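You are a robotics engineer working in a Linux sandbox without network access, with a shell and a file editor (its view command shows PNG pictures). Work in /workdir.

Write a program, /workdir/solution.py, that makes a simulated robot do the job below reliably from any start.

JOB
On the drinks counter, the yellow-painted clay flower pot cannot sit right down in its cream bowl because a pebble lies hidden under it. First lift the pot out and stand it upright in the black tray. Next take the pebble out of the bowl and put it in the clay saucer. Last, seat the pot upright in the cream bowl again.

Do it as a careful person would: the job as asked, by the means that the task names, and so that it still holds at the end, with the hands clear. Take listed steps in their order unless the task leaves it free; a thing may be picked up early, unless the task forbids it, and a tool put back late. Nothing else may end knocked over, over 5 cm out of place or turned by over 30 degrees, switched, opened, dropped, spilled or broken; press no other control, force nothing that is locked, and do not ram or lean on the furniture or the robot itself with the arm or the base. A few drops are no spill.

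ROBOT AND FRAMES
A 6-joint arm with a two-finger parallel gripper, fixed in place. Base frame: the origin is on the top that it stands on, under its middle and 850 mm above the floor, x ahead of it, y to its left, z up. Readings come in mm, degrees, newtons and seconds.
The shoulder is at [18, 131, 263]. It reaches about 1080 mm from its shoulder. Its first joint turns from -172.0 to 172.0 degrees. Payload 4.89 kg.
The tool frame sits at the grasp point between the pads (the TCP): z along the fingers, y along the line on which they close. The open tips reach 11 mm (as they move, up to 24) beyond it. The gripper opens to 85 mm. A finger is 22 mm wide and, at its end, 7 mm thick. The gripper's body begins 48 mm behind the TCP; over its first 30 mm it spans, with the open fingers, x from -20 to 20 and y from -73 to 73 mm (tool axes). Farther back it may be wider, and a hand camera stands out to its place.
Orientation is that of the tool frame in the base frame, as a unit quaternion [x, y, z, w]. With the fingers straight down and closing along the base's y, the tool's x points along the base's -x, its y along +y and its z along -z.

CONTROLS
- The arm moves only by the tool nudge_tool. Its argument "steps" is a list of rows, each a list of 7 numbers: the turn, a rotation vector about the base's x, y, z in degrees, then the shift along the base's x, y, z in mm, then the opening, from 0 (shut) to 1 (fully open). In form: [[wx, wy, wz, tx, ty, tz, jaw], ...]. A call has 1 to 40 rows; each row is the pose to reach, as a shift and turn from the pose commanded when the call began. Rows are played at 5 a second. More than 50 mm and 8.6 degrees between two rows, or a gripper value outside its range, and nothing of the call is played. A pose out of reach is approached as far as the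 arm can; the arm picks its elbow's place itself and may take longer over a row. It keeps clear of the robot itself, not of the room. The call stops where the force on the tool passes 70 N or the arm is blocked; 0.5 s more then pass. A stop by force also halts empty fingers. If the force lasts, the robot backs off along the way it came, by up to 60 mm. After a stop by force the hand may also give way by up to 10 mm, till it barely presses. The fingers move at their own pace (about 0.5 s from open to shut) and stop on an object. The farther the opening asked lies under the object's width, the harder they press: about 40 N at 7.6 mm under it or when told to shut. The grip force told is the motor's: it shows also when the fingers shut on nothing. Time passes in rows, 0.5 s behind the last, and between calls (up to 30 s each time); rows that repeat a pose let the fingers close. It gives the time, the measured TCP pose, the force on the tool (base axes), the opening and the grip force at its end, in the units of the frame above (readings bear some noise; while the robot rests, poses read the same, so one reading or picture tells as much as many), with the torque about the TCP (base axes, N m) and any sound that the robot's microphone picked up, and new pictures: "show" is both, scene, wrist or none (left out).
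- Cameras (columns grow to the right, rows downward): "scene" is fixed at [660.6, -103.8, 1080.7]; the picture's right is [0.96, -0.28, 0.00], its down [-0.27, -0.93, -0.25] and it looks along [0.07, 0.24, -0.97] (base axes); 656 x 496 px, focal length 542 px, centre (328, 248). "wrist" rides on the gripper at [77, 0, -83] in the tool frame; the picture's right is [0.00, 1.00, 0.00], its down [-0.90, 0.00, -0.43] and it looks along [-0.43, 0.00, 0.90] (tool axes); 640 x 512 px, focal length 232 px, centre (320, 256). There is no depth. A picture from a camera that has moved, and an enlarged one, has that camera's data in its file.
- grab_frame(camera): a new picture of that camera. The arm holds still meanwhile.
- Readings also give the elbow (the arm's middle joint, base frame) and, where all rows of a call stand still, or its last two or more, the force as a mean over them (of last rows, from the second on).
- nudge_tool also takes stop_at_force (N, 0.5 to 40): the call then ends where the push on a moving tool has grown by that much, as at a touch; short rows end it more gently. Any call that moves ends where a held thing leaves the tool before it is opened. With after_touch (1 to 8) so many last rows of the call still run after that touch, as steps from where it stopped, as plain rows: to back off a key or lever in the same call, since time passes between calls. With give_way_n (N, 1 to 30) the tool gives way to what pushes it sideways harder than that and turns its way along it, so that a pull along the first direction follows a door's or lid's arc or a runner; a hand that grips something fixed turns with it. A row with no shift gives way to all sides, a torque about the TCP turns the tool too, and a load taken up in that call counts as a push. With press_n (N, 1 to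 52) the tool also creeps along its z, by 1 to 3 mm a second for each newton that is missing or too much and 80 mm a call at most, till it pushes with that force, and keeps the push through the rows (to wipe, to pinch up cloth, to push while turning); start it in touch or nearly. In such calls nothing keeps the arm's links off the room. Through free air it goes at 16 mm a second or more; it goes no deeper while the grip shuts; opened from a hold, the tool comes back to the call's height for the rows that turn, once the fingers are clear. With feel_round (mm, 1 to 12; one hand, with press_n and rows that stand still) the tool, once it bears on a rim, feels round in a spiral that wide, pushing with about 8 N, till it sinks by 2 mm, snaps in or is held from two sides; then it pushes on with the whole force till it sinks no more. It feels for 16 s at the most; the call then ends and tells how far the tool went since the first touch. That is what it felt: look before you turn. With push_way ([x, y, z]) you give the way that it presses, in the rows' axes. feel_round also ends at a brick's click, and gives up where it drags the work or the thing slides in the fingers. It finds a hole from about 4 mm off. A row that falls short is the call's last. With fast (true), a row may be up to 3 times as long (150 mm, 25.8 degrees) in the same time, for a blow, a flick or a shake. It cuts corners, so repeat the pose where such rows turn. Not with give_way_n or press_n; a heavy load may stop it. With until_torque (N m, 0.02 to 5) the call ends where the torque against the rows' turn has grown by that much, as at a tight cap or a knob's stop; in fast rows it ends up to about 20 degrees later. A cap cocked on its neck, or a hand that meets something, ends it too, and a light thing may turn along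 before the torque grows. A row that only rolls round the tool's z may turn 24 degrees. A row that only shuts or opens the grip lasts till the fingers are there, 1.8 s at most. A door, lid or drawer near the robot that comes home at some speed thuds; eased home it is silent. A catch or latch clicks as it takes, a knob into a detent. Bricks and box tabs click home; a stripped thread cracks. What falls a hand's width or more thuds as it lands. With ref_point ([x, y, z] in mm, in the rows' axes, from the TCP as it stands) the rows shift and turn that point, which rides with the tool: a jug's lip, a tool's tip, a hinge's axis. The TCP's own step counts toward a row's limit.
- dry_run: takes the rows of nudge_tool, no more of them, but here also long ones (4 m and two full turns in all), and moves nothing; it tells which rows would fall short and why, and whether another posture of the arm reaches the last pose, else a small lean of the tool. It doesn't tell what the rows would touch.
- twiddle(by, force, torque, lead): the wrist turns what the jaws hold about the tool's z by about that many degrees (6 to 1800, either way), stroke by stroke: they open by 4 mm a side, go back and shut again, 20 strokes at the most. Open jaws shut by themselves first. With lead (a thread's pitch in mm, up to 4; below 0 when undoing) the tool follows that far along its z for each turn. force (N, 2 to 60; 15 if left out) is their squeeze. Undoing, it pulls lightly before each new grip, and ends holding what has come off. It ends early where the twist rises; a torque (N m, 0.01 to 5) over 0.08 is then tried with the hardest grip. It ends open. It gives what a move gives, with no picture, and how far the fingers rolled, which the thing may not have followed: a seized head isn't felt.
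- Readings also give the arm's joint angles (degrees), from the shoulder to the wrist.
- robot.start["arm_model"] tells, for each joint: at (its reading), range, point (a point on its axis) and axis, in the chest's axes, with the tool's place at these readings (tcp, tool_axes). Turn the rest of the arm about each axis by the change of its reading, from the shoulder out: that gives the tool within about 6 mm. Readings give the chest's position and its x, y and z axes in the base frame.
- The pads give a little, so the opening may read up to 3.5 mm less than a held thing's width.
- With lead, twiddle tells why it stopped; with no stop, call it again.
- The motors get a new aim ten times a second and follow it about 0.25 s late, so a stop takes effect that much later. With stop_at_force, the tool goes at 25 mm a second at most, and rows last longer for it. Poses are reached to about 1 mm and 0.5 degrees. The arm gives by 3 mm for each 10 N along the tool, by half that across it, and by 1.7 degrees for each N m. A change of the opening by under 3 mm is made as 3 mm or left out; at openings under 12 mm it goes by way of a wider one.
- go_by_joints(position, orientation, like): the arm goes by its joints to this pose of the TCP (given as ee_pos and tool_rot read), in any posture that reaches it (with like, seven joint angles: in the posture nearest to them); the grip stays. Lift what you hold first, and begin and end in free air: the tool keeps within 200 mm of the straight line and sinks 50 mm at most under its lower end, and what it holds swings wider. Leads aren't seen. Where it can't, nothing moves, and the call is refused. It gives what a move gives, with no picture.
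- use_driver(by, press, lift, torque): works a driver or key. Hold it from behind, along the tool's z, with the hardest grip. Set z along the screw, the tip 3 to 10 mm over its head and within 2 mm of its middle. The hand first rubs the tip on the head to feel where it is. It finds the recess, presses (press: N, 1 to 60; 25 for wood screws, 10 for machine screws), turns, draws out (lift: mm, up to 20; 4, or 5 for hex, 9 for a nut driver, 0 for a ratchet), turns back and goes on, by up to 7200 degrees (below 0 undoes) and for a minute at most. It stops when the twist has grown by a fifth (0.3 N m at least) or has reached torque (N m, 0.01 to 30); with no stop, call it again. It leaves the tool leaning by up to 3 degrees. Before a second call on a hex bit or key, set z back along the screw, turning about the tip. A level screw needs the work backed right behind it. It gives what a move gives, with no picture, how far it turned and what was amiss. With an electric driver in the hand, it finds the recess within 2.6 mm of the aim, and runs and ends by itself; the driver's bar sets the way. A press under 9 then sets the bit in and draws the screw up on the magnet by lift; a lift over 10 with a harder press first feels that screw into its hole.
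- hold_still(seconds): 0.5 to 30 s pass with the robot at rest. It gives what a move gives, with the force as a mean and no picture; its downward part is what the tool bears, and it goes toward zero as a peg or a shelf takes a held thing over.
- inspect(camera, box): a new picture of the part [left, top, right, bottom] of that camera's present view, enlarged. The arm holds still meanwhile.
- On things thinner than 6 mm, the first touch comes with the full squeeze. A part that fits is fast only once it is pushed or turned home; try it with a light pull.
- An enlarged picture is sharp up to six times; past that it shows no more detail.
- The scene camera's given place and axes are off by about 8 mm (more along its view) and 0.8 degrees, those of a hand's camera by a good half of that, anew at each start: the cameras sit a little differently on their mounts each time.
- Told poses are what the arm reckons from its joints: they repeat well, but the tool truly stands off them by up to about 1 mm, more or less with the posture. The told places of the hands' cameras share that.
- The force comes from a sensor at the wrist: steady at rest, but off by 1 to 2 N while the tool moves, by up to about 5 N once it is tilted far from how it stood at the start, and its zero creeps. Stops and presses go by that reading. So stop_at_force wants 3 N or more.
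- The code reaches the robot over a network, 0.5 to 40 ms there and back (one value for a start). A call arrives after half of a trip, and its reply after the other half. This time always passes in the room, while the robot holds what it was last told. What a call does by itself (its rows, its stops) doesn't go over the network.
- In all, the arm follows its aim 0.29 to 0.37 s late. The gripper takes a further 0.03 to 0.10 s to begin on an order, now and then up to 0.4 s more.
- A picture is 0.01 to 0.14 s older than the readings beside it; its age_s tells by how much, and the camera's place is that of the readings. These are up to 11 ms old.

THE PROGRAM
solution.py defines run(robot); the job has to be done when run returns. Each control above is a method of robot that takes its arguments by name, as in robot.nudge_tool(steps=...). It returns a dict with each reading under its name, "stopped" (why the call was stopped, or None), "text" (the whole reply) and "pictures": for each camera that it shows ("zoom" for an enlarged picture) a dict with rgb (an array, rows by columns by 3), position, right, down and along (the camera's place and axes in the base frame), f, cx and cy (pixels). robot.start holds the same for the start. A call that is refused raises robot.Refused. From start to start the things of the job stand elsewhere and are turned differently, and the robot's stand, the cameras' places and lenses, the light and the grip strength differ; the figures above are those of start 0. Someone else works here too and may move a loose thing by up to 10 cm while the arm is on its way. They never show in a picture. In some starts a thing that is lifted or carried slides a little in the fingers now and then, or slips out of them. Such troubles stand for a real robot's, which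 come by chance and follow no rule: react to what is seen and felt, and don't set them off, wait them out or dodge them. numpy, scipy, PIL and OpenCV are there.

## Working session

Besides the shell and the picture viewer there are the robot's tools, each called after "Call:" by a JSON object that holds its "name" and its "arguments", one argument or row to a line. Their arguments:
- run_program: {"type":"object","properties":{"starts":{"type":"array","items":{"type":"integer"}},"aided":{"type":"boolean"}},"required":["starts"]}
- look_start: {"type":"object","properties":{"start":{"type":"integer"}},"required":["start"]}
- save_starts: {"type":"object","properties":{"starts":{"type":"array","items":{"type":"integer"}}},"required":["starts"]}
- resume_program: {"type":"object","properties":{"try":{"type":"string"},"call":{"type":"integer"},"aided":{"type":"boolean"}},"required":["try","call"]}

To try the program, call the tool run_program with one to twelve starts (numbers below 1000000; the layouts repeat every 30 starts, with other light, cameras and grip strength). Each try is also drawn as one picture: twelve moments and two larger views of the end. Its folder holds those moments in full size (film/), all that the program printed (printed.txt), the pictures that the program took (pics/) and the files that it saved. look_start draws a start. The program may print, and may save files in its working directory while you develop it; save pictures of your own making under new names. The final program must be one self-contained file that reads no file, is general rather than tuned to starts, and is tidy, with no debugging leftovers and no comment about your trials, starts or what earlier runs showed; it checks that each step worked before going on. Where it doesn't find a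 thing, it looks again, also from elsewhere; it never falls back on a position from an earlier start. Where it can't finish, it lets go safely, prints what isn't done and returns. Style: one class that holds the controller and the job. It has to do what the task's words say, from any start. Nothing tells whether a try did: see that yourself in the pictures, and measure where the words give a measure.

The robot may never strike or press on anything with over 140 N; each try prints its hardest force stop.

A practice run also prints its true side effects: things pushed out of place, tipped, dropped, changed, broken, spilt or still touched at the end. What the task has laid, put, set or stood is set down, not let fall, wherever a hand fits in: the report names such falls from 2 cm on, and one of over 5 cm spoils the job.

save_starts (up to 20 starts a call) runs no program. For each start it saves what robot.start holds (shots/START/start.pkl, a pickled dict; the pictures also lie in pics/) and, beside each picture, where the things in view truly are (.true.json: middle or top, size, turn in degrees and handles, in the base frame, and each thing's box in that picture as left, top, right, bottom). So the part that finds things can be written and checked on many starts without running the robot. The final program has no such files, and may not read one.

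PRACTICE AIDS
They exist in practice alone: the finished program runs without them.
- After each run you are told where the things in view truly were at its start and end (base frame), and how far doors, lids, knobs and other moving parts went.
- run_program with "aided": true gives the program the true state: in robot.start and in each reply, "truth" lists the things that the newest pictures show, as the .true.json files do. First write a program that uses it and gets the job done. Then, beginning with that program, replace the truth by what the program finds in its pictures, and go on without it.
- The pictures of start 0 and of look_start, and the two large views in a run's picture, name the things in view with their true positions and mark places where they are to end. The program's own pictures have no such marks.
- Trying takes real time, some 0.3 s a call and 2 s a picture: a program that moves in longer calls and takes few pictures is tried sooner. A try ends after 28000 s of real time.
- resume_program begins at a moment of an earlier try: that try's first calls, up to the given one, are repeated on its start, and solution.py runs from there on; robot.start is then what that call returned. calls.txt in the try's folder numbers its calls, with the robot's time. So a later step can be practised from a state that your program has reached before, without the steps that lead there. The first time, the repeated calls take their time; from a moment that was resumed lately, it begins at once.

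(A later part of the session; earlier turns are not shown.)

Call:
{"name": "run_program", "arguments": {
  "starts": [120,121,122,123,124,125,126,127,128,129]
}}

```text
start 120: the program ran to its end; ended at 161 s after 93 calls; force stops 0; side effects: none; picture: runs/024_start120/film.png
truly, at the start (base frame, mm): painted flower pot middle [887.0, 79.0, 107.0], turned -89.0 degrees; soil block tray middle [693.0, 39.0, 43.0], turned 55.0 degrees; large clay saucer middle [1114.0, 81.0, 41.0], turned 10.0 degrees; snack bowl middle [906.0, 80.0, 61.0], turned -90.0 degrees; patio heater dial middle [595.0, -445.0, 425.0], turned to -0.0 degrees (shut 0.0, open 140.0); kettle lid middle [705.0, -211.0, 245.0], turned to -0.0 degrees (shut 0.0, open 82.0); festoon dimmer dial middle [705.0, -445.0, 425.0], turned to -0.0 degrees (shut 0.0, open 140.0); kettle middle [677.0, -210.0, 144.0], turned -180.0 degrees; kettle switch middle [653.0, -113.0, 68.0], turned to 0.0 degrees (shut 0.0, open 14.0); kettle base middle [708.0, -210.0, 42.0], turned 180.0 degrees
truly, at the end (base frame, mm): painted flower pot middle [906.0, 80.0, 88.0], turned -94.0 degrees; soil block tray middle [693.0, 39.0, 43.0], turned 55.0 degrees; painted pebble middle [1110.0, 81.0, 48.0], turned -11.0 degrees; large clay saucer middle [1114.0, 81.0, 41.0], turned 10.0 degrees; snack bowl middle [906.0, 80.0, 61.0], turned -90.0 degrees; popcorn maker switch middle [1014.0, -204.0, 163.0], turned to -0.0 degrees (shut 0.0, open 44.0)
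truly, parts that move: patio heater dial turns from 0 (shut) to 140 (open) degrees: -0 at the start, -0 to -0 on the way, -0 at the end; kettle lid turns from 0 (shut) to 82 (open) degrees: -0 at the start, -0 to -0 on the way, -0 at the end; festoon dimmer dial turns from 0 (shut) to 140 (open) degrees: -0 at the start, -0 to -0 on the way, -0 at the end; kettle switch turns from 0 (shut) to 14 (open) degrees: 0 at the start, 0 to 0 on the way, 0 at the end; popcorn maker switch turns from 0 (shut) to 44 (open) degrees: -0 at the start, -0 to -0 on the way, -0 at the end; soda maker guard door turns from 0 (shut) to 105 (open) degrees: 0 at the start, 0 to 0 on the way, 0 at the end; spoons drawer slides from 0 (shut) to 330 (open) mm: 0 at the start, 0 to 0 on the way, 0 at the end
Done: the pebble lies in the saucer and the pot sits upright in the bowl.

start 121: the program ran to its end; ended at 167 s after 90 calls; force stops 0; side effects: none; picture: runs/024_start121/film.png
truly, at the start (base frame, mm): painted flower pot middle [831.0, 129.0, 107.0], turned -89.0 degrees; soil block tray middle [579.0, 133.0, 43.0], turned -35.0 degrees; large clay saucer middle [1084.0, 121.0, 41.0], turned -88.0 degrees; snack bowl middle [850.0, 130.0, 61.0], turned -90.0 degrees; kettle lid middle [755.0, -161.0, 245.0], turned to -0.0 degrees (shut 0.0, open 82.0); kettle middle [727.0, -160.0, 144.0], turned -180.0 degrees; kettle switch middle [703.0, -63.0, 68.0], turned to 0.0 degrees (shut 0.0, open 14.0); kettle base middle [758.0, -160.0, 42.0], turned 180.0 degrees
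truly, at the end (base frame, mm): painted flower pot middle [849.0, 131.0, 88.0], turned -86.0 degrees; soil block tray middle [579.0, 133.0, 43.0], turned -35.0 degrees; painted pebble middle [1085.0, 119.0, 48.0], turned -14.0 degrees; large clay saucer middle [1084.0, 121.0, 41.0], turned -88.0 degrees; snack bowl middle [850.0, 130.0, 61.0], turned -90.0 degrees; popcorn maker switch middle [1064.0, -154.0, 163.0], turned to -0.0 degrees (shut 0.0, open 44.0); kettle lid middle [755.0, -161.0, 245.0], turned to -0.0 degrees (shut 0.0, open 82.0)
truly, parts that move: kettle lid turns from 0 (shut) to 82 (open) degrees: -0 at the start, -0 to -0 on the way, -0 at the end; kettle switch turns from 0 (shut) to 14 (open) degrees: 0 at the start, 0 to 0 on the way, 0 at the end; popcorn maker switch turns from 0 (shut) to 44 (open) degrees: -0 at the start, -0 to -0 on the way, -0 at the end; drink mats drawer slides from 0 (shut) to 330 (open) mm: 0 at the start, 0 to 0 on the way, 0 at the end; spoons drawer slides from 0 (shut) to 330 (open) mm: 0 at the start, 0 to 0 on the way, 0 at the end
Done: the pebble lies in the saucer and the pot sits upright in the bowl.

start 122: the program ran to its end; ended at 168 s after 91 calls; force stops 0; side effects: none; picture: runs/024_start122/film.png
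truly, at the start (base frame, mm): painted flower pot middle [759.0, -373.0, 107.0], turned -134.0 degrees; soil block tray middle [419.0, -209.0, 43.0], turned 159.0 degrees; large clay saucer middle [916.0, -587.0, 41.0], turned -18.0 degrees; snack bowl middle [774.0, -386.0, 61.0], turned -135.0 degrees; patio heater dial middle [248.0, -665.0, 425.0], turned to -0.0 degrees (shut 0.0, open 140.0); festoon dimmer dial middle [325.0, -742.0, 425.0], turned to -0.0 degrees (shut 0.0, open 140.0); kettle lid middle [491.0, -576.0, 245.0], turned to -0.0 degrees (shut 0.0, open 82.0); kettle middle [471.0, -556.0, 144.0], turned 135.0 degrees; kettle base middle [494.0, -578.0, 42.0], turned 135.0 degrees; kettle switch middle [523.0, -471.0, 68.0], turned to 0.0 degrees (shut 0.0, open 14.0)
truly, at the end (base frame, mm): painted flower pot middle [771.0, -386.0, 88.0], turned -135.0 degrees; soil block tray middle [419.0, -209.0, 43.0], turned 159.0 degrees; painted pebble middle [918.0, -589.0, 48.0], turned -54.0 degrees; large clay saucer middle [916.0, -587.0, 41.0], turned -18.0 degrees; snack bowl middle [772.0, -385.0, 61.0], turned -136.0 degrees; popcorn maker switch middle [715.0, -790.0, 163.0], turned to -0.0 degrees (shut 0.0, open 44.0); kettle lid middle [491.0, -576.0, 245.0], turned to -0.0 degrees (shut 0.0, open 82.0); kettle switch middle [523.0, -471.0, 68.0], turned to 0.0 degrees (shut 0.0, open 14.0)
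truly, parts that move: patio heater dial turns from 0 (shut) to 140 (open) degrees: -0 at the start, -0 to -0 on the way, -0 at the end; festoon dimmer dial turns from 0 (shut) to 140 (open) degrees: -0 at the start, -0 to -0 on the way, -0 at the end; kettle lid turns from 0 (shut) to 82 (open) degrees: -0 at the start, -0 to -0 on the way, -0 at the end; kettle switch turns from 0 (shut) to 14 (open) degrees: 0 at the start, 0 to 0 on the way, 0 at the end; popcorn maker switch turns from 0 (shut) to 44 (open) degrees: -0 at the start, -0 to -0 on the way, -0 at the end
Done: the pebble lies in the saucer and the pot sits upright in the bowl.

start 123: the program ran to its end; ended at 165 s after 91 calls; force stops 0; side effects: none; picture: runs/024_start123/film.png
truly, at the start (base frame, mm): painted flower pot middle [780.0, 129.0, 107.0], turned -89.0 degrees; soil block tray middle [555.0, 4.0, 43.0], turned 96.0 degrees; large clay saucer middle [1056.0, 211.0, 41.0], turned 81.0 degrees; snack bowl middle [799.0, 130.0, 61.0], turned -90.0 degrees; patio heater dial middle [695.0, -395.0, 425.0], turned to -0.0 degrees (shut 0.0, open 140.0); kettle lid middle [804.0, -161.0, 245.0], turned to -0.0 degrees (shut 0.0, open 82.0); festoon dimmer dial middle [805.0, -395.0, 425.0], turned to -0.0 degrees (shut 0.0, open 140.0); kettle middle [777.0, -160.0, 144.0], turned 180.0 degrees; kettle switch middle [752.0, -64.0, 68.0], turned to 0.0 degrees (shut 0.0, open 14.0); kettle base middle [808.0, -160.0, 42.0], turned 180.0 degrees
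truly, at the end (base frame, mm): painted flower pot middle [799.0, 129.0, 88.0], turned -88.0 degrees; soil block tray middle [555.0, 4.0, 43.0], turned 96.0 degrees; painted pebble middle [1056.0, 204.0, 48.0], turned -15.0 degrees; large clay saucer middle [1056.0, 211.0, 41.0], turned 81.0 degrees; snack bowl middle [799.0, 130.0, 61.0], turned -90.0 degrees; kettle lid middle [804.0, -161.0, 245.0], turned to -0.0 degrees (shut 0.0, open 82.0); popcorn maker switch middle [1114.0, -154.0, 163.0], turned to -0.0 degrees (shut 0.0, open 44.0); kettle switch middle [752.0, -64.0, 68.0], turned to 0.0 degrees (shut 0.0, open 14.0)
truly, parts that move: patio heater dial turns from 0 (shut) to 140 (open) degrees: -0 at the start, -0 to -0 on the way, -0 at the end; kettle lid turns from 0 (shut) to 82 (open) degrees: -0 at the start, -0 to -0 on the way, -0 at the end; festoon dimmer dial turns from 0 (shut) to 140 (open) degrees: -0 at the start, -0 to -0 on the way, -0 at the end; kettle switch turns from 0 (shut) to 14 (open) degrees: 0 at the start, 0 to 0 on the way, 0 at the end; drink mats drawer slides from 0 (shut) to 330 (open) mm: 0 at the start, 0 to 0 on the way, 0 at the end; popcorn maker switch turns from 0 (shut) to 44 (open) degrees: -0 at the start, -0 to -0 on the way, -0 at the end; spoons drawer slides from 0 (shut) to 330 (open) mm: 0 at the start, 0 to 0 on the way, 0 at the end
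Done: the pebble lies in the saucer and the pot sits upright in the bowl.

start 124: the program ran to its end; ended at 164 s after 91 calls; force stops 0; side effects: none; picture: runs/024_start124/film.png
truly, at the start (base frame, mm): painted flower pot middle [693.0, 79.0, 107.0], turned -89.0 degrees; soil block tray middle [503.0, -157.0, 43.0], turned -41.0 degrees; large clay saucer middle [919.0, 42.0, 41.0], turned -6.0 degrees; snack bowl middle [712.0, 80.0, 61.0], turned -90.0 degrees; kettle lid middle [804.0, -211.0, 245.0], turned to -0.0 degrees (shut 0.0, open 82.0); kettle switch middle [752.0, -114.0, 68.0], turned to 0.0 degrees (shut 0.0, open 14.0); kettle middle [776.0, -210.0, 144.0], turned 180.0 degrees
truly, at the end (base frame, mm): painted flower pot middle [710.0, 81.0, 88.0], turned -95.0 degrees; soil block tray middle [503.0, -157.0, 43.0], turned -41.0 degrees; painted pebble middle [914.0, 42.0, 48.0], turned -71.0 degrees; large clay saucer middle [919.0, 42.0, 41.0], turned -6.0 degrees; snack bowl middle [709.0, 80.0, 61.0], turned -92.0 degrees; kettle lid middle [804.0, -211.0, 245.0], turned to -0.0 degrees (shut 0.0, open 82.0); kettle switch middle [752.0, -114.0, 68.0], turned to 0.0 degrees (shut 0.0, open 14.0); kettle middle [776.0, -210.0, 144.0], turned 180.0 degrees; kettle base middle [808.0, -210.0, 42.0], turned 180.0 degrees
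truly, parts that move: kettle lid turns from 0 (shut) to 82 (open) degrees: -0 at the start, -0 to -0 on the way, -0 at the end; kettle switch turns from 0 (shut) to 14 (open) degrees: 0 at the start, 0 to 0 on the way, 0 at the end; drink mats drawer slides from 0 (shut) to 330 (open) mm: 0 at the start, 0 to 0 on the way, 0 at the end; spoons drawer slides from 0 (shut) to 330 (open) mm: 0 at the start, 0 to 0 on the way, 0 at the end; patio heater dial turns from 0 (shut) to 140 (open) degrees: -0 at the start, -0 to -0 on the way, -0 at the end; festoon dimmer dial turns from 0 (shut) to 140 (open) degrees: -0 at the start, -0 to -0 on the way, -0 at the end
Done: the pebble lies in the saucer and the pot sits upright in the bowl.

start 125: the program ran to its end; ended at 165 s after 89 calls; force stops 0; side effects: none; picture: runs/024_start125/film.png
truly, at the start (base frame, mm): painted flower pot middle [634.0, 129.0, 107.0], turned -89.0 degrees; soil block tray middle [314.0, 122.0, 43.0], turned 70.0 degrees; large clay saucer middle [1015.0, -14.0, 41.0], turned 153.0 degrees; snack bowl middle [653.0, 130.0, 61.0], turned -90.0 degrees; kettle lid middle [755.0, -161.0, 245.0], turned to -0.0 degrees (shut 0.0, open 82.0); kettle switch middle [703.0, -63.0, 68.0], turned to 0.0 degrees (shut 0.0, open 14.0)
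truly, at the end (base frame, mm): painted flower pot middle [651.0, 131.0, 88.0], turned -95.0 degrees; soil block tray middle [314.0, 122.0, 43.0], turned 70.0 degrees; painted pebble middle [1018.0, -19.0, 48.0], turned -70.0 degrees; large clay saucer middle [1015.0, -14.0, 41.0], turned 153.0 degrees; snack bowl middle [651.0, 130.0, 61.0], turned -93.0 degrees; popcorn maker switch middle [1064.0, -154.0, 163.0], turned to -0.0 degrees (shut 0.0, open 44.0); kettle lid middle [755.0, -161.0, 245.0], turned to -0.0 degrees (shut 0.0, open 82.0); kettle middle [727.0, -160.0, 144.0], turned -180.0 degrees; kettle switch middle [703.0, -63.0, 68.0], turned to 0.0 degrees (shut 0.0, open 14.0); kettle base middle [758.0, -160.0, 42.0], turned 180.0 degrees; spoons drawer middle [1100.0, 86.0, -93.0], slid to 0.0 (shut 0.0, open 330.0)
truly, parts that move: kettle lid turns from 0 (shut) to 82 (open) degrees: -0 at the start, -0 to -0 on the way, -0 at the end; kettle switch turns from 0 (shut) to 14 (open) degrees: 0 at the start, 0 to 0 on the way, 0 at the end; drink mats drawer slides from 0 (shut) to 330 (open) mm: 0 at the start, 0 to 0 on the way, 0 at the end; popcorn maker switch turns from 0 (shut) to 44 (open) degrees: -0 at the start, -0 to -0 on the way, -0 at the end; spoons drawer slides from 0 (shut) to 330 (open) mm: 0 at the start, 0 to 0 on the way, 0 at the end
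Done: the pebble lies in the saucer and the pot sits upright in the bowl.

start 126: the program ran to its end; ended at 164 s after 92 calls; force stops 0; side effects: none; picture: runs/024_start126/film.png
truly, at the start (base frame, mm): painted flower pot middle [851.0, 49.0, 107.0], turned -89.0 degrees; soil block tray middle [481.0, 1.0, 43.0], turned -94.0 degrees; large clay saucer middle [1064.0, 136.0, 41.0], turned -3.0 degrees; snack bowl middle [870.0, 50.0, 61.0], turned -90.0 degrees
truly, at the end (base frame, mm): painted flower pot middle [870.0, 47.0, 88.0], turned -97.0 degrees; soil block tray middle [481.0, 1.0, 43.0], turned -94.0 degrees; painted pebble middle [1067.0, 132.0, 48.0], turned -12.0 degrees; large clay saucer middle [1064.0, 136.0, 41.0], turned -3.0 degrees; snack bowl middle [870.0, 48.0, 61.0], turned -91.0 degrees; popcorn maker switch middle [1114.0, -204.0, 163.0], turned to -0.0 degrees (shut 0.0, open 44.0); kettle lid middle [805.0, -211.0, 245.0], turned to -0.0 degrees (shut 0.0, open 82.0); kettle switch middle [753.0, -113.0, 68.0], turned to 0.0 degrees (shut 0.0, open 14.0)
truly, parts that move: kettle lid turns from 0 (shut) to 82 (open) degrees: -0 at the start, -0 to -0 on the way, -0 at the end; kettle switch turns from 0 (shut) to 14 (open) degrees: 0 at the start, 0 to 0 on the way, 0 at the end; popcorn maker switch turns from 0 (shut) to 44 (open) degrees: -0 at the start, -0 to -0 on the way, -0 at the end; spoons drawer slides from 0 (shut) to 330 (open) mm: 0 at the start, 0 to 0 on the way, 0 at the end; drink mats drawer slides from 0 (shut) to 330 (open) mm: 0 at the start, 0 to 0 on the way, 0 at the end
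Done: the pebble lies in the saucer and the pot sits upright in the bowl.

start 127: the program ran to its end; ended at 163 s after 91 calls; force stops 0; side effects: none; picture: runs/024_start127/film.png
truly, at the start (base frame, mm): painted flower pot middle [700.0, 79.0, 107.0], turned -89.0 degrees; soil block tray middle [441.0, -13.0, 43.0], turned -117.0 degrees; large clay saucer middle [1073.0, -28.0, 41.0], turned -76.0 degrees; snack bowl middle [719.0, 80.0, 61.0], turned -90.0 degrees
truly, at the end (base frame, mm): painted flower pot middle [718.0, 80.0, 88.0], turned -96.0 degrees; soil block tray middle [441.0, -13.0, 43.0], turned -117.0 degrees; painted pebble middle [1075.0, -33.0, 48.0], turned -47.0 degrees; large clay saucer middle [1073.0, -28.0, 41.0], turned -76.0 degrees; snack bowl middle [718.0, 79.0, 61.0], turned -91.0 degrees; popcorn maker switch middle [1114.0, -204.0, 163.0], turned to -0.0 degrees (shut 0.0, open 44.0); kettle lid middle [804.0, -211.0, 245.0], turned to -0.0 degrees (shut 0.0, open 82.0); kettle middle [776.0, -210.0, 144.0], turned 180.0 degrees; kettle switch middle [752.0, -114.0, 68.0], turned to 0.0 degrees (shut 0.0, open 14.0); kettle base middle [808.0, -210.0, 42.0], turned 180.0 degrees
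truly, parts that move: kettle lid turns from 0 (shut) to 82 (open) degrees: -0 at the start, -0 to -0 on the way, -0 at the end; kettle switch turns from 0 (shut) to 14 (open) degrees: 0 at the start, 0 to 0 on the way, 0 at the end; drink mats drawer slides from 0 (shut) to 330 (open) mm: 0 at the start, 0 to 0 on the way, 0 at the end; popcorn maker switch turns from 0 (shut) to 44 (open) degrees: -0 at the start, -0 to -0 on the way, -0 at the end; spoons drawer slides from 0 (shut) to 330 (open) mm: 0 at the start, 0 to 0 on the way, 0 at the end; patio heater dial turns from 0 (shut) to 140 (open) degrees: -0 at the start, -0 to -0 on the way, -0 at the end
Done: the pebble lies in the saucer and the pot sits upright in the bowl.

start 128: the program ran to its end; ended at 158 s after 89 calls; force stops 0; side effects: none; picture: runs/024_start128/film.png
truly, at the start (base frame, mm): painted flower pot middle [668.0, 79.0, 107.0], turned -89.0 degrees; soil block tray middle [346.0, 54.0, 43.0], turned 51.0 degrees; large clay saucer middle [1065.0, 50.0, 41.0], turned 11.0 degrees; snack bowl middle [687.0, 80.0, 61.0], turned -90.0 degrees; kettle lid middle [805.0, -211.0, 245.0], turned to -0.0 degrees (shut 0.0, open 82.0); patio heater dial middle [695.0, -445.0, 425.0], turned to -0.0 degrees (shut 0.0, open 140.0)
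truly, at the end (base frame, mm): painted flower pot middle [685.0, 80.0, 88.0], turned -97.0 degrees; soil block tray middle [346.0, 54.0, 43.0], turned 51.0 degrees; painted pebble middle [1064.0, 50.0, 48.0], turned -27.0 degrees; large clay saucer middle [1065.0, 50.0, 41.0], turned 11.0 degrees; snack bowl middle [684.0, 79.0, 61.0], turned -92.0 degrees; popcorn maker switch middle [1114.0, -204.0, 163.0], turned to -0.0 degrees (shut 0.0, open 44.0); kettle lid middle [805.0, -211.0, 245.0], turned to -0.0 degrees (shut 0.0, open 82.0); kettle switch middle [753.0, -113.0, 68.0], turned to 0.0 degrees (shut 0.0, open 14.0); kettle middle [777.0, -210.0, 144.0], turned -180.0 degrees; kettle base middle [808.0, -210.0, 42.0], turned 180.0 degrees; spoons drawer middle [1150.0, 36.0, -93.0], slid to 0.0 (shut 0.0, open 330.0)
truly, parts that move: kettle lid turns from 0 (shut) to 82 (open) degrees: -0 at the start, -0 to -0 on the way, -0 at the end; patio heater dial turns from 0 (shut) to 140 (open) degrees: -0 at the start, -0 to -0 on the way, -0 at the end; kettle switch turns from 0 (shut) to 14 (open) degrees: 0 at the start, 0 to 0 on the way, 0 at the end; drink mats drawer slides from 0 (shut) to 330 (open) mm: 0 at the start, 0 to 0 on the way, 0 at the end; popcorn maker switch turns from 0 (shut) to 44 (open) degrees: -0 at the start, -0 to -0 on the way, -0 at the end; spoons drawer slides from 0 (shut) to 330 (open) mm: 0 at the start, 0 to 0 on the way, 0 at the end
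Done: the pebble lies in the saucer and the pot sits upright in the bowl.

start 129: the program ran to its end; ended at 164 s after 93 calls; force stops 0; side effects: none; picture: runs/024_start129/film.png
truly, at the start (base frame, mm): painted flower pot middle [851.0, 95.0, 107.0], turned -89.0 degrees; soil block tray middle [507.0, 156.0, 43.0], turned -166.0 degrees; large clay saucer middle [1051.0, 48.0, 41.0], turned -99.0 degrees; snack bowl middle [870.0, 96.0, 61.0], turned -90.0 degrees
truly, at the end (base frame, mm): painted flower pot middle [867.0, 97.0, 88.0], turned -91.0 degrees; soil block tray middle [507.0, 156.0, 43.0], turned -166.0 degrees; painted pebble middle [1053.0, 47.0, 48.0], turned -49.0 degrees; large clay saucer middle [1051.0, 48.0, 41.0], turned -99.0 degrees; snack bowl middle [868.0, 96.0, 61.0], turned -92.0 degrees; kettle lid middle [804.0, -161.0, 245.0], turned to -0.0 degrees (shut 0.0, open 82.0); popcorn maker switch middle [1114.0, -154.0, 163.0], turned to -0.0 degrees (shut 0.0, open 44.0); kettle switch middle [752.0, -64.0, 68.0], turned to 0.0 degrees (shut 0.0, open 14.0); kettle middle [777.0, -160.0, 144.0], turned 180.0 degrees; kettle base middle [808.0, -160.0, 42.0], turned 180.0 degrees
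truly, parts that move: kettle lid turns from 0 (shut) to 82 (open) degrees: -0 at the start, -0 to -0 on the way, -0 at the end; kettle switch turns from 0 (shut) to 14 (open) degrees: 0 at the start, 0 to 0 on the way, 0 at the end; popcorn maker switch turns from 0 (shut) to 44 (open) degrees: -0 at the start, -0 to -0 on the way, -0 at the end
Done: the pebble lies in the saucer and the pot sits upright in the bowl.
```

View /workdir/runs/024_start122/film.png

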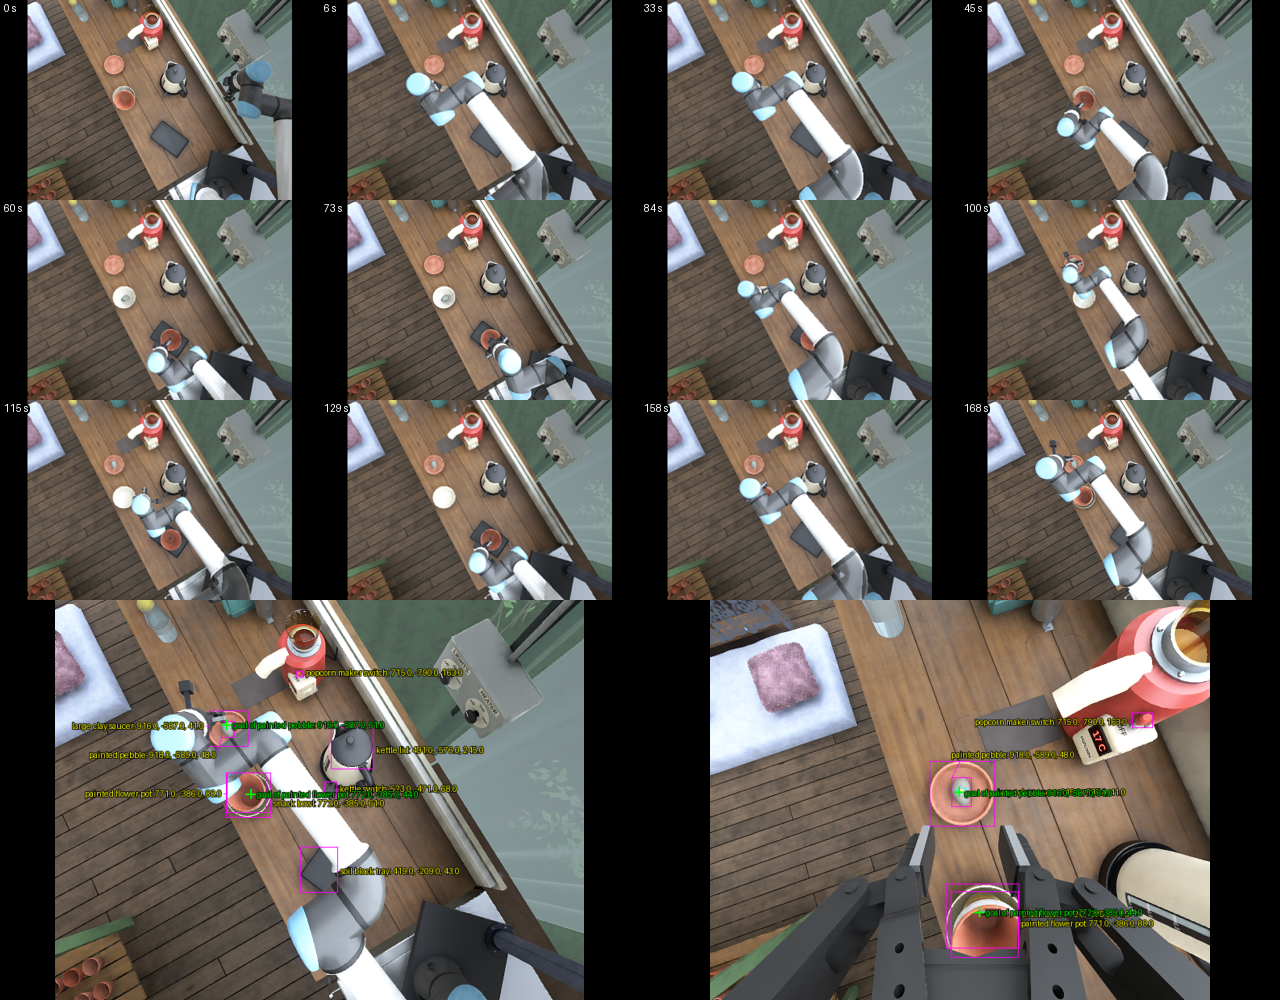

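Call:
{"name": "run_program", "arguments": {
  "starts": [130,131,132,133,134,135,136,137,138,139]
}}

```text
start 130: the program ran to its end; ended at 156 s after 90 calls; force stops 0; side effects: none; picture: runs/025_start130/film.png
truly, at the start (base frame, mm): painted flower pot middle [723.0, 79.0, 107.0], turned -89.0 degrees; soil block tray middle [392.0, 20.0, 43.0], turned 157.0 degrees; painted pebble middle [743.0, 81.0, 46.0], turned -89.0 degrees; large clay saucer middle [951.0, 121.0, 41.0], turned 80.0 degrees; snack bowl middle [742.0, 80.0, 61.0], turned -90.0 degrees
truly, at the end (base frame, mm): painted flower pot middle [742.0, 79.0, 88.0], turned -95.0 degrees; soil block tray middle [392.0, 20.0, 43.0], turned 157.0 degrees; painted pebble middle [949.0, 123.0, 48.0], turned -72.0 degrees; large clay saucer middle [951.0, 121.0, 41.0], turned 80.0 degrees; snack bowl middle [741.0, 79.0, 61.0], turned -92.0 degrees; kettle lid middle [854.0, -211.0, 245.0], turned to -0.0 degrees (shut 0.0, open 82.0); kettle switch middle [802.0, -114.0, 68.0], turned to 0.0 degrees (shut 0.0, open 14.0); kettle middle [826.0, -210.0, 144.0], turned 180.0 degrees
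truly, parts that move: kettle lid turns from 0 (shut) to 82 (open) degrees: -0 at the start, -0 to -0 on the way, -0 at the end; kettle switch turns from 0 (shut) to 14 (open) degrees: 0 at the start, 0 to 0 on the way, 0 at the end; drink mats drawer slides from 0 (shut) to 330 (open) mm: 0 at the start, 0 to 0 on the way, 0 at the end; spoons drawer slides from 0 (shut) to 330 (open) mm: 0 at the start, 0 to 0 on the way, 0 at the end
Done: the pebble lies in the saucer and the pot sits upright in the bowl.

start 131: the program ran to its end; ended at 168 s after 92 calls; force stops 0; side effects: none; picture: runs/025_start131/film.png
truly, at the start (base frame, mm): painted flower pot middle [870.0, 79.0, 107.0], turned -89.0 degrees; soil block tray middle [559.0, 89.0, 43.0], turned -43.0 degrees; large clay saucer middle [1112.0, 80.0, 41.0], turned -27.0 degrees; snack bowl middle [889.0, 80.0, 61.0], turned -90.0 degrees
truly, at the end (base frame, mm): painted flower pot middle [887.0, 81.0, 88.0], turned -95.0 degrees; soil block tray middle [559.0, 89.0, 43.0], turned -43.0 degrees; painted pebble middle [1110.0, 80.0, 48.0], turned -10.0 degrees; large clay saucer middle [1112.0, 80.0, 41.0], turned -27.0 degrees; snack bowl middle [887.0, 80.0, 61.0], turned -91.0 degrees; popcorn maker switch middle [1014.0, -204.0, 163.0], turned to -0.0 degrees (shut 0.0, open 44.0)
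truly, parts that move: kettle lid turns from 0 (shut) to 82 (open) degrees: -0 at the start, -0 to -0 on the way, -0 at the end; popcorn maker switch turns from 0 (shut) to 44 (open) degrees: -0 at the start, -0 to -0 on the way, -0 at the end; kettle switch turns from 0 (shut) to 14 (open) degrees: 0 at the start, 0 to 0 on the way, 0 at the end; drink mats drawer slides from 0 (shut) to 330 (open) mm: 0 at the start, 0 to 0 on the way, 0 at the end; spoons drawer slides from 0 (shut) to 330 (open) mm: 0 at the start, 0 to 0 on the way, 0 at the end
Done: the pebble lies in the saucer and the pot sits upright in the bowl.

start 132: the program ran to its end; ended at 173 s after 94 calls; force stops 0; side effects: none; picture: runs/025_start132/film.png
truly, at the start (base frame, mm): painted flower pot middle [659.0, -547.0, 107.0], turned -134.0 degrees; soil block tray middle [453.0, -335.0, 43.0], turned -162.0 degrees; large clay saucer middle [876.0, -642.0, 41.0], turned 53.0 degrees; snack bowl middle [673.0, -560.0, 61.0], turned -135.0 degrees
truly, at the end (base frame, mm): painted flower pot middle [671.0, -559.0, 88.0], turned -145.0 degrees; soil block tray middle [453.0, -335.0, 43.0], turned -162.0 degrees; painted pebble middle [878.0, -644.0, 48.0], turned -61.0 degrees; large clay saucer middle [876.0, -642.0, 41.0], turned 53.0 degrees; snack bowl middle [671.0, -559.0, 61.0], turned -137.0 degrees; popcorn maker switch middle [573.0, -861.0, 163.0], turned to -0.0 degrees (shut 0.0, open 44.0); spoons drawer middle [768.0, -717.0, -93.0], slid to 0.0 (shut 0.0, open 330.0)
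truly, parts that move: kettle lid turns from 0 (shut) to 82 (open) degrees: -0 at the start, -0 to -0 on the way, -0 at the end; kettle switch turns from 0 (shut) to 14 (open) degrees: 0 at the start, 0 to 0 on the way, 0 at the end; popcorn maker switch turns from 0 (shut) to 44 (open) degrees: -0 at the start, -0 to -0 on the way, -0 at the end; spoons drawer slides from 0 (shut) to 330 (open) mm: 0 at the start, 0 to 0 on the way, 0 at the end
Done: the pebble lies in the saucer and the pot sits upright in the bowl.

start 133: the program ran to its end; ended at 158 s after 89 calls; force stops 0; side effects: none; picture: runs/025_start133/film.png
truly, at the start (base frame, mm): painted flower pot middle [739.0, 79.0, 107.0], turned -89.0 degrees; soil block tray middle [366.0, 43.0, 43.0], turned -176.0 degrees; large clay saucer middle [1008.0, -53.0, 41.0], turned -78.0 degrees; snack bowl middle [758.0, 80.0, 61.0], turned -90.0 degrees; patio heater dial middle [645.0, -445.0, 425.0], turned to -0.0 degrees (shut 0.0, open 140.0); kettle lid middle [755.0, -211.0, 245.0], turned to -0.0 degrees (shut 0.0, open 82.0); festoon dimmer dial middle [755.0, -445.0, 425.0], turned to -0.0 degrees (shut 0.0, open 140.0); kettle middle [727.0, -210.0, 144.0], turned -180.0 degrees; kettle switch middle [703.0, -113.0, 68.0], turned to 0.0 degrees (shut 0.0, open 14.0); kettle base middle [758.0, -210.0, 42.0], turned 180.0 degrees
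truly, at the end (base frame, mm): painted flower pot middle [757.0, 79.0, 88.0], turned -96.0 degrees; soil block tray middle [366.0, 43.0, 43.0], turned -176.0 degrees; painted pebble middle [1004.0, -55.0, 48.0], turned -66.0 degrees; large clay saucer middle [1008.0, -53.0, 41.0], turned -77.0 degrees; snack bowl middle [756.0, 79.0, 61.0], turned -91.0 degrees; popcorn maker switch middle [1064.0, -204.0, 163.0], turned to -0.0 degrees (shut 0.0, open 44.0); kettle lid middle [755.0, -211.0, 245.0], turned to -0.0 degrees (shut 0.0, open 82.0); kettle middle [727.0, -210.0, 144.0], turned -180.0 degrees; kettle switch middle [703.0, -113.0, 68.0], turned to 0.0 degrees (shut 0.0, open 14.0); kettle base middle [758.0, -210.0, 42.0], turned 180.0 degrees
truly, parts that move: patio heater dial turns from 0 (shut) to 140 (open) degrees: -0 at the start, -0 to -0 on the way, -0 at the end; kettle lid turns from 0 (shut) to 82 (open) degrees: -0 at the start, -0 to -0 on the way, -0 at the end; festoon dimmer dial turns from 0 (shut) to 140 (open) degrees: -0 at the start, -0 to -0 on the way, -0 at the end; kettle switch turns from 0 (shut) to 14 (open) degrees: 0 at the start, 0 to 0 on the way, 0 at the end; drink mats drawer slides from 0 (shut) to 330 (open) mm: 0 at the start, 0 to 0 on the way, 0 at the end; popcorn maker switch turns from 0 (shut) to 44 (open) degrees: -0 at the start, -0 to -0 on the way, -0 at the end; spoons drawer slides from 0 (shut) to 330 (open) mm: 0 at the start, 0 to 0 on the way, 0 at the end
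Done: the pebble lies in the saucer and the pot sits upright in the bowl.

start 134: the program ran to its end; ended at 169 s after 92 calls; force stops 0; side effects: none; picture: runs/025_start134/film.png
truly, at the start (base frame, mm): painted flower pot middle [621.0, -512.0, 107.0], turned -134.0 degrees; soil block tray middle [272.0, -348.0, 43.0], turned 175.0 degrees; large clay saucer middle [859.0, -677.0, 41.0], turned -110.0 degrees; snack bowl middle [635.0, -525.0, 61.0], turned -135.0 degrees; kettle lid middle [420.0, -647.0, 245.0], turned to -0.0 degrees (shut 0.0, open 82.0); festoon dimmer dial middle [255.0, -813.0, 425.0], turned to -0.0 degrees (shut 0.0, open 140.0); kettle middle [401.0, -627.0, 144.0], turned 135.0 degrees; kettle switch middle [452.0, -542.0, 68.0], turned to 0.0 degrees (shut 0.0, open 14.0); kettle base middle [423.0, -649.0, 42.0], turned 135.0 degrees
truly, at the end (base frame, mm): painted flower pot middle [632.0, -524.0, 88.0], turned -139.0 degrees; soil block tray middle [272.0, -348.0, 43.0], turned 175.0 degrees; painted pebble middle [856.0, -678.0, 48.0], turned -61.0 degrees; large clay saucer middle [859.0, -677.0, 41.0], turned -110.0 degrees; snack bowl middle [633.0, -524.0, 61.0], turned -137.0 degrees; popcorn maker switch middle [644.0, -861.0, 163.0], turned to -0.0 degrees (shut 0.0, open 44.0); kettle lid middle [420.0, -647.0, 245.0], turned to -0.0 degrees (shut 0.0, open 82.0); spoons drawer middle [839.0, -717.0, -93.0], slid to 0.0 (shut 0.0, open 330.0)
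truly, parts that move: kettle lid turns from 0 (shut) to 82 (open) degrees: -0 at the start, -0 to -0 on the way, -0 at the end; festoon dimmer dial turns from 0 (shut) to 140 (open) degrees: -0 at the start, -0 to -0 on the way, -0 at the end; kettle switch turns from 0 (shut) to 14 (open) degrees: 0 at the start, 0 to 0 on the way, 0 at the end; popcorn maker switch turns from 0 (shut) to 44 (open) degrees: -0 at the start, -0 to -0 on the way, -0 at the end; spoons drawer slides from 0 (shut) to 330 (open) mm: 0 at the start, 0 to 0 on the way, 0 at the end; drink mats drawer slides from 0 (shut) to 330 (open) mm: 0 at the start, 0 to 0 on the way, 0 at the end; patio heater dial turns from 0 (shut) to 140 (open) degrees: -0 at the start, -0 to -0 on the way, -0 at the end
Done: the pebble lies in the saucer and the pot sits upright in the bowl.

start 135: the program ran to its end; ended at 162 s after 90 calls; force stops 0; side effects: none; picture: runs/025_start135/film.png
truly, at the start (base frame, mm): painted flower pot middle [677.0, 79.0, 107.0], turned -89.0 degrees; soil block tray middle [435.0, -108.0, 43.0], turned 61.0 degrees; large clay saucer middle [968.0, 12.0, 41.0], turned -45.0 degrees; snack bowl middle [696.0, 80.0, 61.0], turned -90.0 degrees; patio heater dial middle [695.0, -445.0, 425.0], turned to -0.0 degrees (shut 0.0, open 140.0); festoon dimmer dial middle [805.0, -445.0, 425.0], turned to -0.0 degrees (shut 0.0, open 140.0); kettle lid middle [805.0, -211.0, 245.0], turned to -0.0 degrees (shut 0.0, open 82.0)
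truly, at the end (base frame, mm): painted flower pot middle [694.0, 82.0, 88.0], turned -95.0 degrees; soil block tray middle [435.0, -108.0, 43.0], turned 61.0 degrees; painted pebble middle [966.0, 14.0, 48.0], turned -79.0 degrees; large clay saucer middle [968.0, 12.0, 41.0], turned -45.0 degrees; snack bowl middle [693.0, 81.0, 61.0], turned -91.0 degrees; kettle lid middle [805.0, -211.0, 245.0], turned to -0.0 degrees (shut 0.0, open 82.0); kettle switch middle [753.0, -113.0, 68.0], turned to 0.0 degrees (shut 0.0, open 14.0); popcorn maker switch middle [1114.0, -204.0, 163.0], turned to -0.0 degrees (shut 0.0, open 44.0); kettle middle [777.0, -210.0, 144.0], turned -180.0 degrees; kettle base middle [808.0, -210.0, 42.0], turned 180.0 degrees
truly, parts that move: patio heater dial turns from 0 (shut) to 140 (open) degrees: -0 at the start, -0 to -0 on the way, -0 at the end; festoon dimmer dial turns from 0 (shut) to 140 (open) degrees: -0 at the start, -0 to -0 on the way, -0 at the end; kettle lid turns from 0 (shut) to 82 (open) degrees: -0 at the start, -0 to -0 on the way, -0 at the end; kettle switch turns from 0 (shut) to 14 (open) degrees: 0 at the start, 0 to 0 on the way, 0 at the end; drink mats drawer slides from 0 (shut) to 330 (open) mm: 0 at the start, 0 to 0 on the way, 0 at the end; popcorn maker switch turns from 0 (shut) to 44 (open) degrees: -0 at the start, -0 to -0 on the way, -0 at the end
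Done: the pebble lies in the saucer and the pot sits upright in the bowl.

start 136: the program ran to its end; ended at 166 s after 90 calls; force stops 0; side effects: none; picture: runs/025_start136/film.png
truly, at the start (base frame, mm): painted flower pot middle [564.0, -497.0, 107.0], turned -134.0 degrees; soil block tray middle [255.0, -306.0, 43.0], turned -65.0 degrees; large clay saucer middle [800.0, -706.0, 41.0], turned -51.0 degrees; snack bowl middle [578.0, -510.0, 61.0], turned -135.0 degrees; kettle lid middle [349.0, -647.0, 245.0], turned to -0.0 degrees (shut 0.0, open 82.0); kettle switch middle [381.0, -542.0, 68.0], turned to 0.0 degrees (shut 0.0, open 14.0); kettle middle [330.0, -627.0, 144.0], turned 135.0 degrees
truly, at the end (base frame, mm): painted flower pot middle [578.0, -511.0, 88.0], turned -140.0 degrees; soil block tray middle [255.0, -306.0, 43.0], turned -65.0 degrees; painted pebble middle [800.0, -710.0, 48.0], turned -61.0 degrees; large clay saucer middle [800.0, -706.0, 41.0], turned -51.0 degrees; snack bowl middle [578.0, -510.0, 61.0], turned -136.0 degrees; popcorn maker switch middle [573.0, -861.0, 163.0], turned to -0.0 degrees (shut 0.0, open 44.0); kettle lid middle [349.0, -647.0, 245.0], turned to -0.0 degrees (shut 0.0, open 82.0); spoons drawer middle [768.0, -717.0, -93.0], slid to 0.0 (shut 0.0, open 330.0)
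truly, parts that move: kettle lid turns from 0 (shut) to 82 (open) degrees: -0 at the start, -0 to -0 on the way, -0 at the end; kettle switch turns from 0 (shut) to 14 (open) degrees: 0 at the start, 0 to 0 on the way, 0 at the end; popcorn maker switch turns from 0 (shut) to 44 (open) degrees: -0 at the start, -0 to -0 on the way, -0 at the end; spoons drawer slides from 0 (shut) to 330 (open) mm: 0 at the start, 0 to 0 on the way, 0 at the end
Done: the pebble lies in the saucer and the pot sits upright in the bowl.

start 137: the program ran to its end; ended at 152 s after 90 calls; force stops 0; side effects: none; picture: runs/025_start137/film.png
truly, at the start (base frame, mm): painted flower pot middle [768.0, 79.0, 107.0], turned -89.0 degrees; soil block tray middle [509.0, 74.0, 43.0], turned 107.0 degrees; large clay saucer middle [1003.0, 35.0, 41.0], turned 154.0 degrees; snack bowl middle [787.0, 80.0, 61.0], turned -90.0 degrees
truly, at the end (base frame, mm): painted flower pot middle [786.0, 80.0, 88.0], turned -95.0 degrees; soil block tray middle [509.0, 74.0, 43.0], turned 107.0 degrees; painted pebble middle [1006.0, 36.0, 48.0], turned -58.0 degrees; large clay saucer middle [1003.0, 35.0, 41.0], turned 154.0 degrees; snack bowl middle [787.0, 80.0, 61.0], turned -91.0 degrees; kettle lid middle [755.0, -211.0, 245.0], turned to -0.0 degrees (shut 0.0, open 82.0); kettle switch middle [703.0, -113.0, 68.0], turned to 0.0 degrees (shut 0.0, open 14.0); kettle middle [727.0, -210.0, 144.0], turned -180.0 degrees; kettle base middle [758.0, -210.0, 42.0], turned 180.0 degrees
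truly, parts that move: kettle lid turns from 0 (shut) to 82 (open) degrees: -0 at the start, -0 to -0 on the way, -0 at the end; kettle switch turns from 0 (shut) to 14 (open) degrees: 0 at the start, 0 to 0 on the way, 0 at the end; popcorn maker switch turns from 0 (shut) to 44 (open) degrees: -0 at the start, -0 to -0 on the way, -0 at the end; drink mats drawer slides from 0 (shut) to 330 (open) mm: 0 at the start, 0 to 0 on the way, 0 at the end
Done: the pebble lies in the saucer and the pot sits upright in the bowl.

start 138: the program ran to its end; ended at 162 s after 91 calls; force stops 0; side effects: none; picture: runs/025_start138/film.png
truly, at the start (base frame, mm): painted flower pot middle [744.0, 79.0, 107.0], turned -89.0 degrees; soil block tray middle [474.0, 95.0, 43.0], turned -83.0 degrees; large clay saucer middle [1109.0, 149.0, 41.0], turned -88.0 degrees; snack bowl middle [763.0, 80.0, 61.0], turned -90.0 degrees
truly, at the end (base frame, mm): painted flower pot middle [762.0, 80.0, 88.0], turned -95.0 degrees; soil block tray middle [474.0, 95.0, 43.0], turned -83.0 degrees; painted pebble middle [1107.0, 151.0, 48.0], turned -12.0 degrees; large clay saucer middle [1109.0, 149.0, 41.0], turned -88.0 degrees; snack bowl middle [761.0, 80.0, 61.0], turned -92.0 degrees; kettle lid middle [854.0, -211.0, 245.0], turned to -0.0 degrees (shut 0.0, open 82.0); popcorn maker switch middle [1164.0, -204.0, 163.0], turned to -0.0 degrees (shut 0.0, open 44.0); kettle switch middle [802.0, -114.0, 68.0], turned to 0.0 degrees (shut 0.0, open 14.0)
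truly, parts that move: kettle lid turns from 0 (shut) to 82 (open) degrees: -0 at the start, -0 to -0 on the way, -0 at the end; kettle switch turns from 0 (shut) to 14 (open) degrees: 0 at the start, 0 to 0 on the way, 0 at the end; drink mats drawer slides from 0 (shut) to 330 (open) mm: 0 at the start, 0 to 0 on the way, 0 at the end; spoons drawer slides from 0 (shut) to 330 (open) mm: 0 at the start, 0 to 0 on the way, 0 at the end; popcorn maker switch turns from 0 (shut) to 44 (open) degrees: -0 at the start, -0 to -0 on the way, -0 at the end
Done: the pebble lies in the saucer and the pot sits upright in the bowl.

start 139: the program ran to its end; ended at 168 s after 92 calls; force stops 0; side effects: none; picture: runs/025_start139/film.png
truly, at the start (base frame, mm): painted flower pot middle [717.0, -463.0, 107.0], turned -134.0 degrees; soil block tray middle [541.0, -250.0, 43.0], turned 174.0 degrees; large clay saucer middle [897.0, -625.0, 41.0], turned 141.0 degrees; snack bowl middle [731.0, -476.0, 61.0], turned -135.0 degrees; patio heater dial middle [177.0, -665.0, 425.0], turned to -0.0 degrees (shut 0.0, open 140.0); kettle lid middle [420.0, -576.0, 245.0], turned to -0.0 degrees (shut 0.0, open 82.0); festoon dimmer dial middle [255.0, -742.0, 425.0], turned to -0.0 degrees (shut 0.0, open 140.0); kettle middle [401.0, -556.0, 144.0], turned 135.0 degrees; kettle switch middle [452.0, -471.0, 68.0], turned to 0.0 degrees (shut 0.0, open 14.0); kettle base middle [423.0, -578.0, 42.0], turned 135.0 degrees
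truly, at the end (base frame, mm): painted flower pot middle [730.0, -474.0, 88.0], turned -136.0 degrees; soil block tray middle [541.0, -249.0, 43.0], turned 174.0 degrees; painted pebble middle [900.0, -631.0, 48.0], turned -56.0 degrees; large clay saucer middle [897.0, -625.0, 41.0], turned 141.0 degrees; snack bowl middle [730.0, -475.0, 61.0], turned -136.0 degrees; popcorn maker switch middle [644.0, -790.0, 163.0], turned to -0.0 degrees (shut 0.0, open 44.0); kettle lid middle [420.0, -576.0, 245.0], turned to -0.0 degrees (shut 0.0, open 82.0)
truly, parts that move: patio heater dial turns from 0 (shut) to 140 (open) degrees: -0 at the start, -0 to -0 on the way, -0 at the end; kettle lid turns from 0 (shut) to 82 (open) degrees: -0 at the start, -0 to -0 on the way, -0 at the end; festoon dimmer dial turns from 0 (shut) to 140 (open) degrees: -0 at the start, -0 to -0 on the way, -0 at the end; kettle switch turns from 0 (shut) to 14 (open) degrees: 0 at the start, 0 to 0 on the way, 0 at the end; popcorn maker switch turns from 0 (shut) to 44 (open) degrees: -0 at the start, -0 to -0 on the way, -0 at the end; drink mats drawer slides from 0 (shut) to 330 (open) mm: 0 at the start, 0 to 0 on the way, 0 at the end
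Done: the pebble lies in the saucer and the pot sits upright in the bowl.
```

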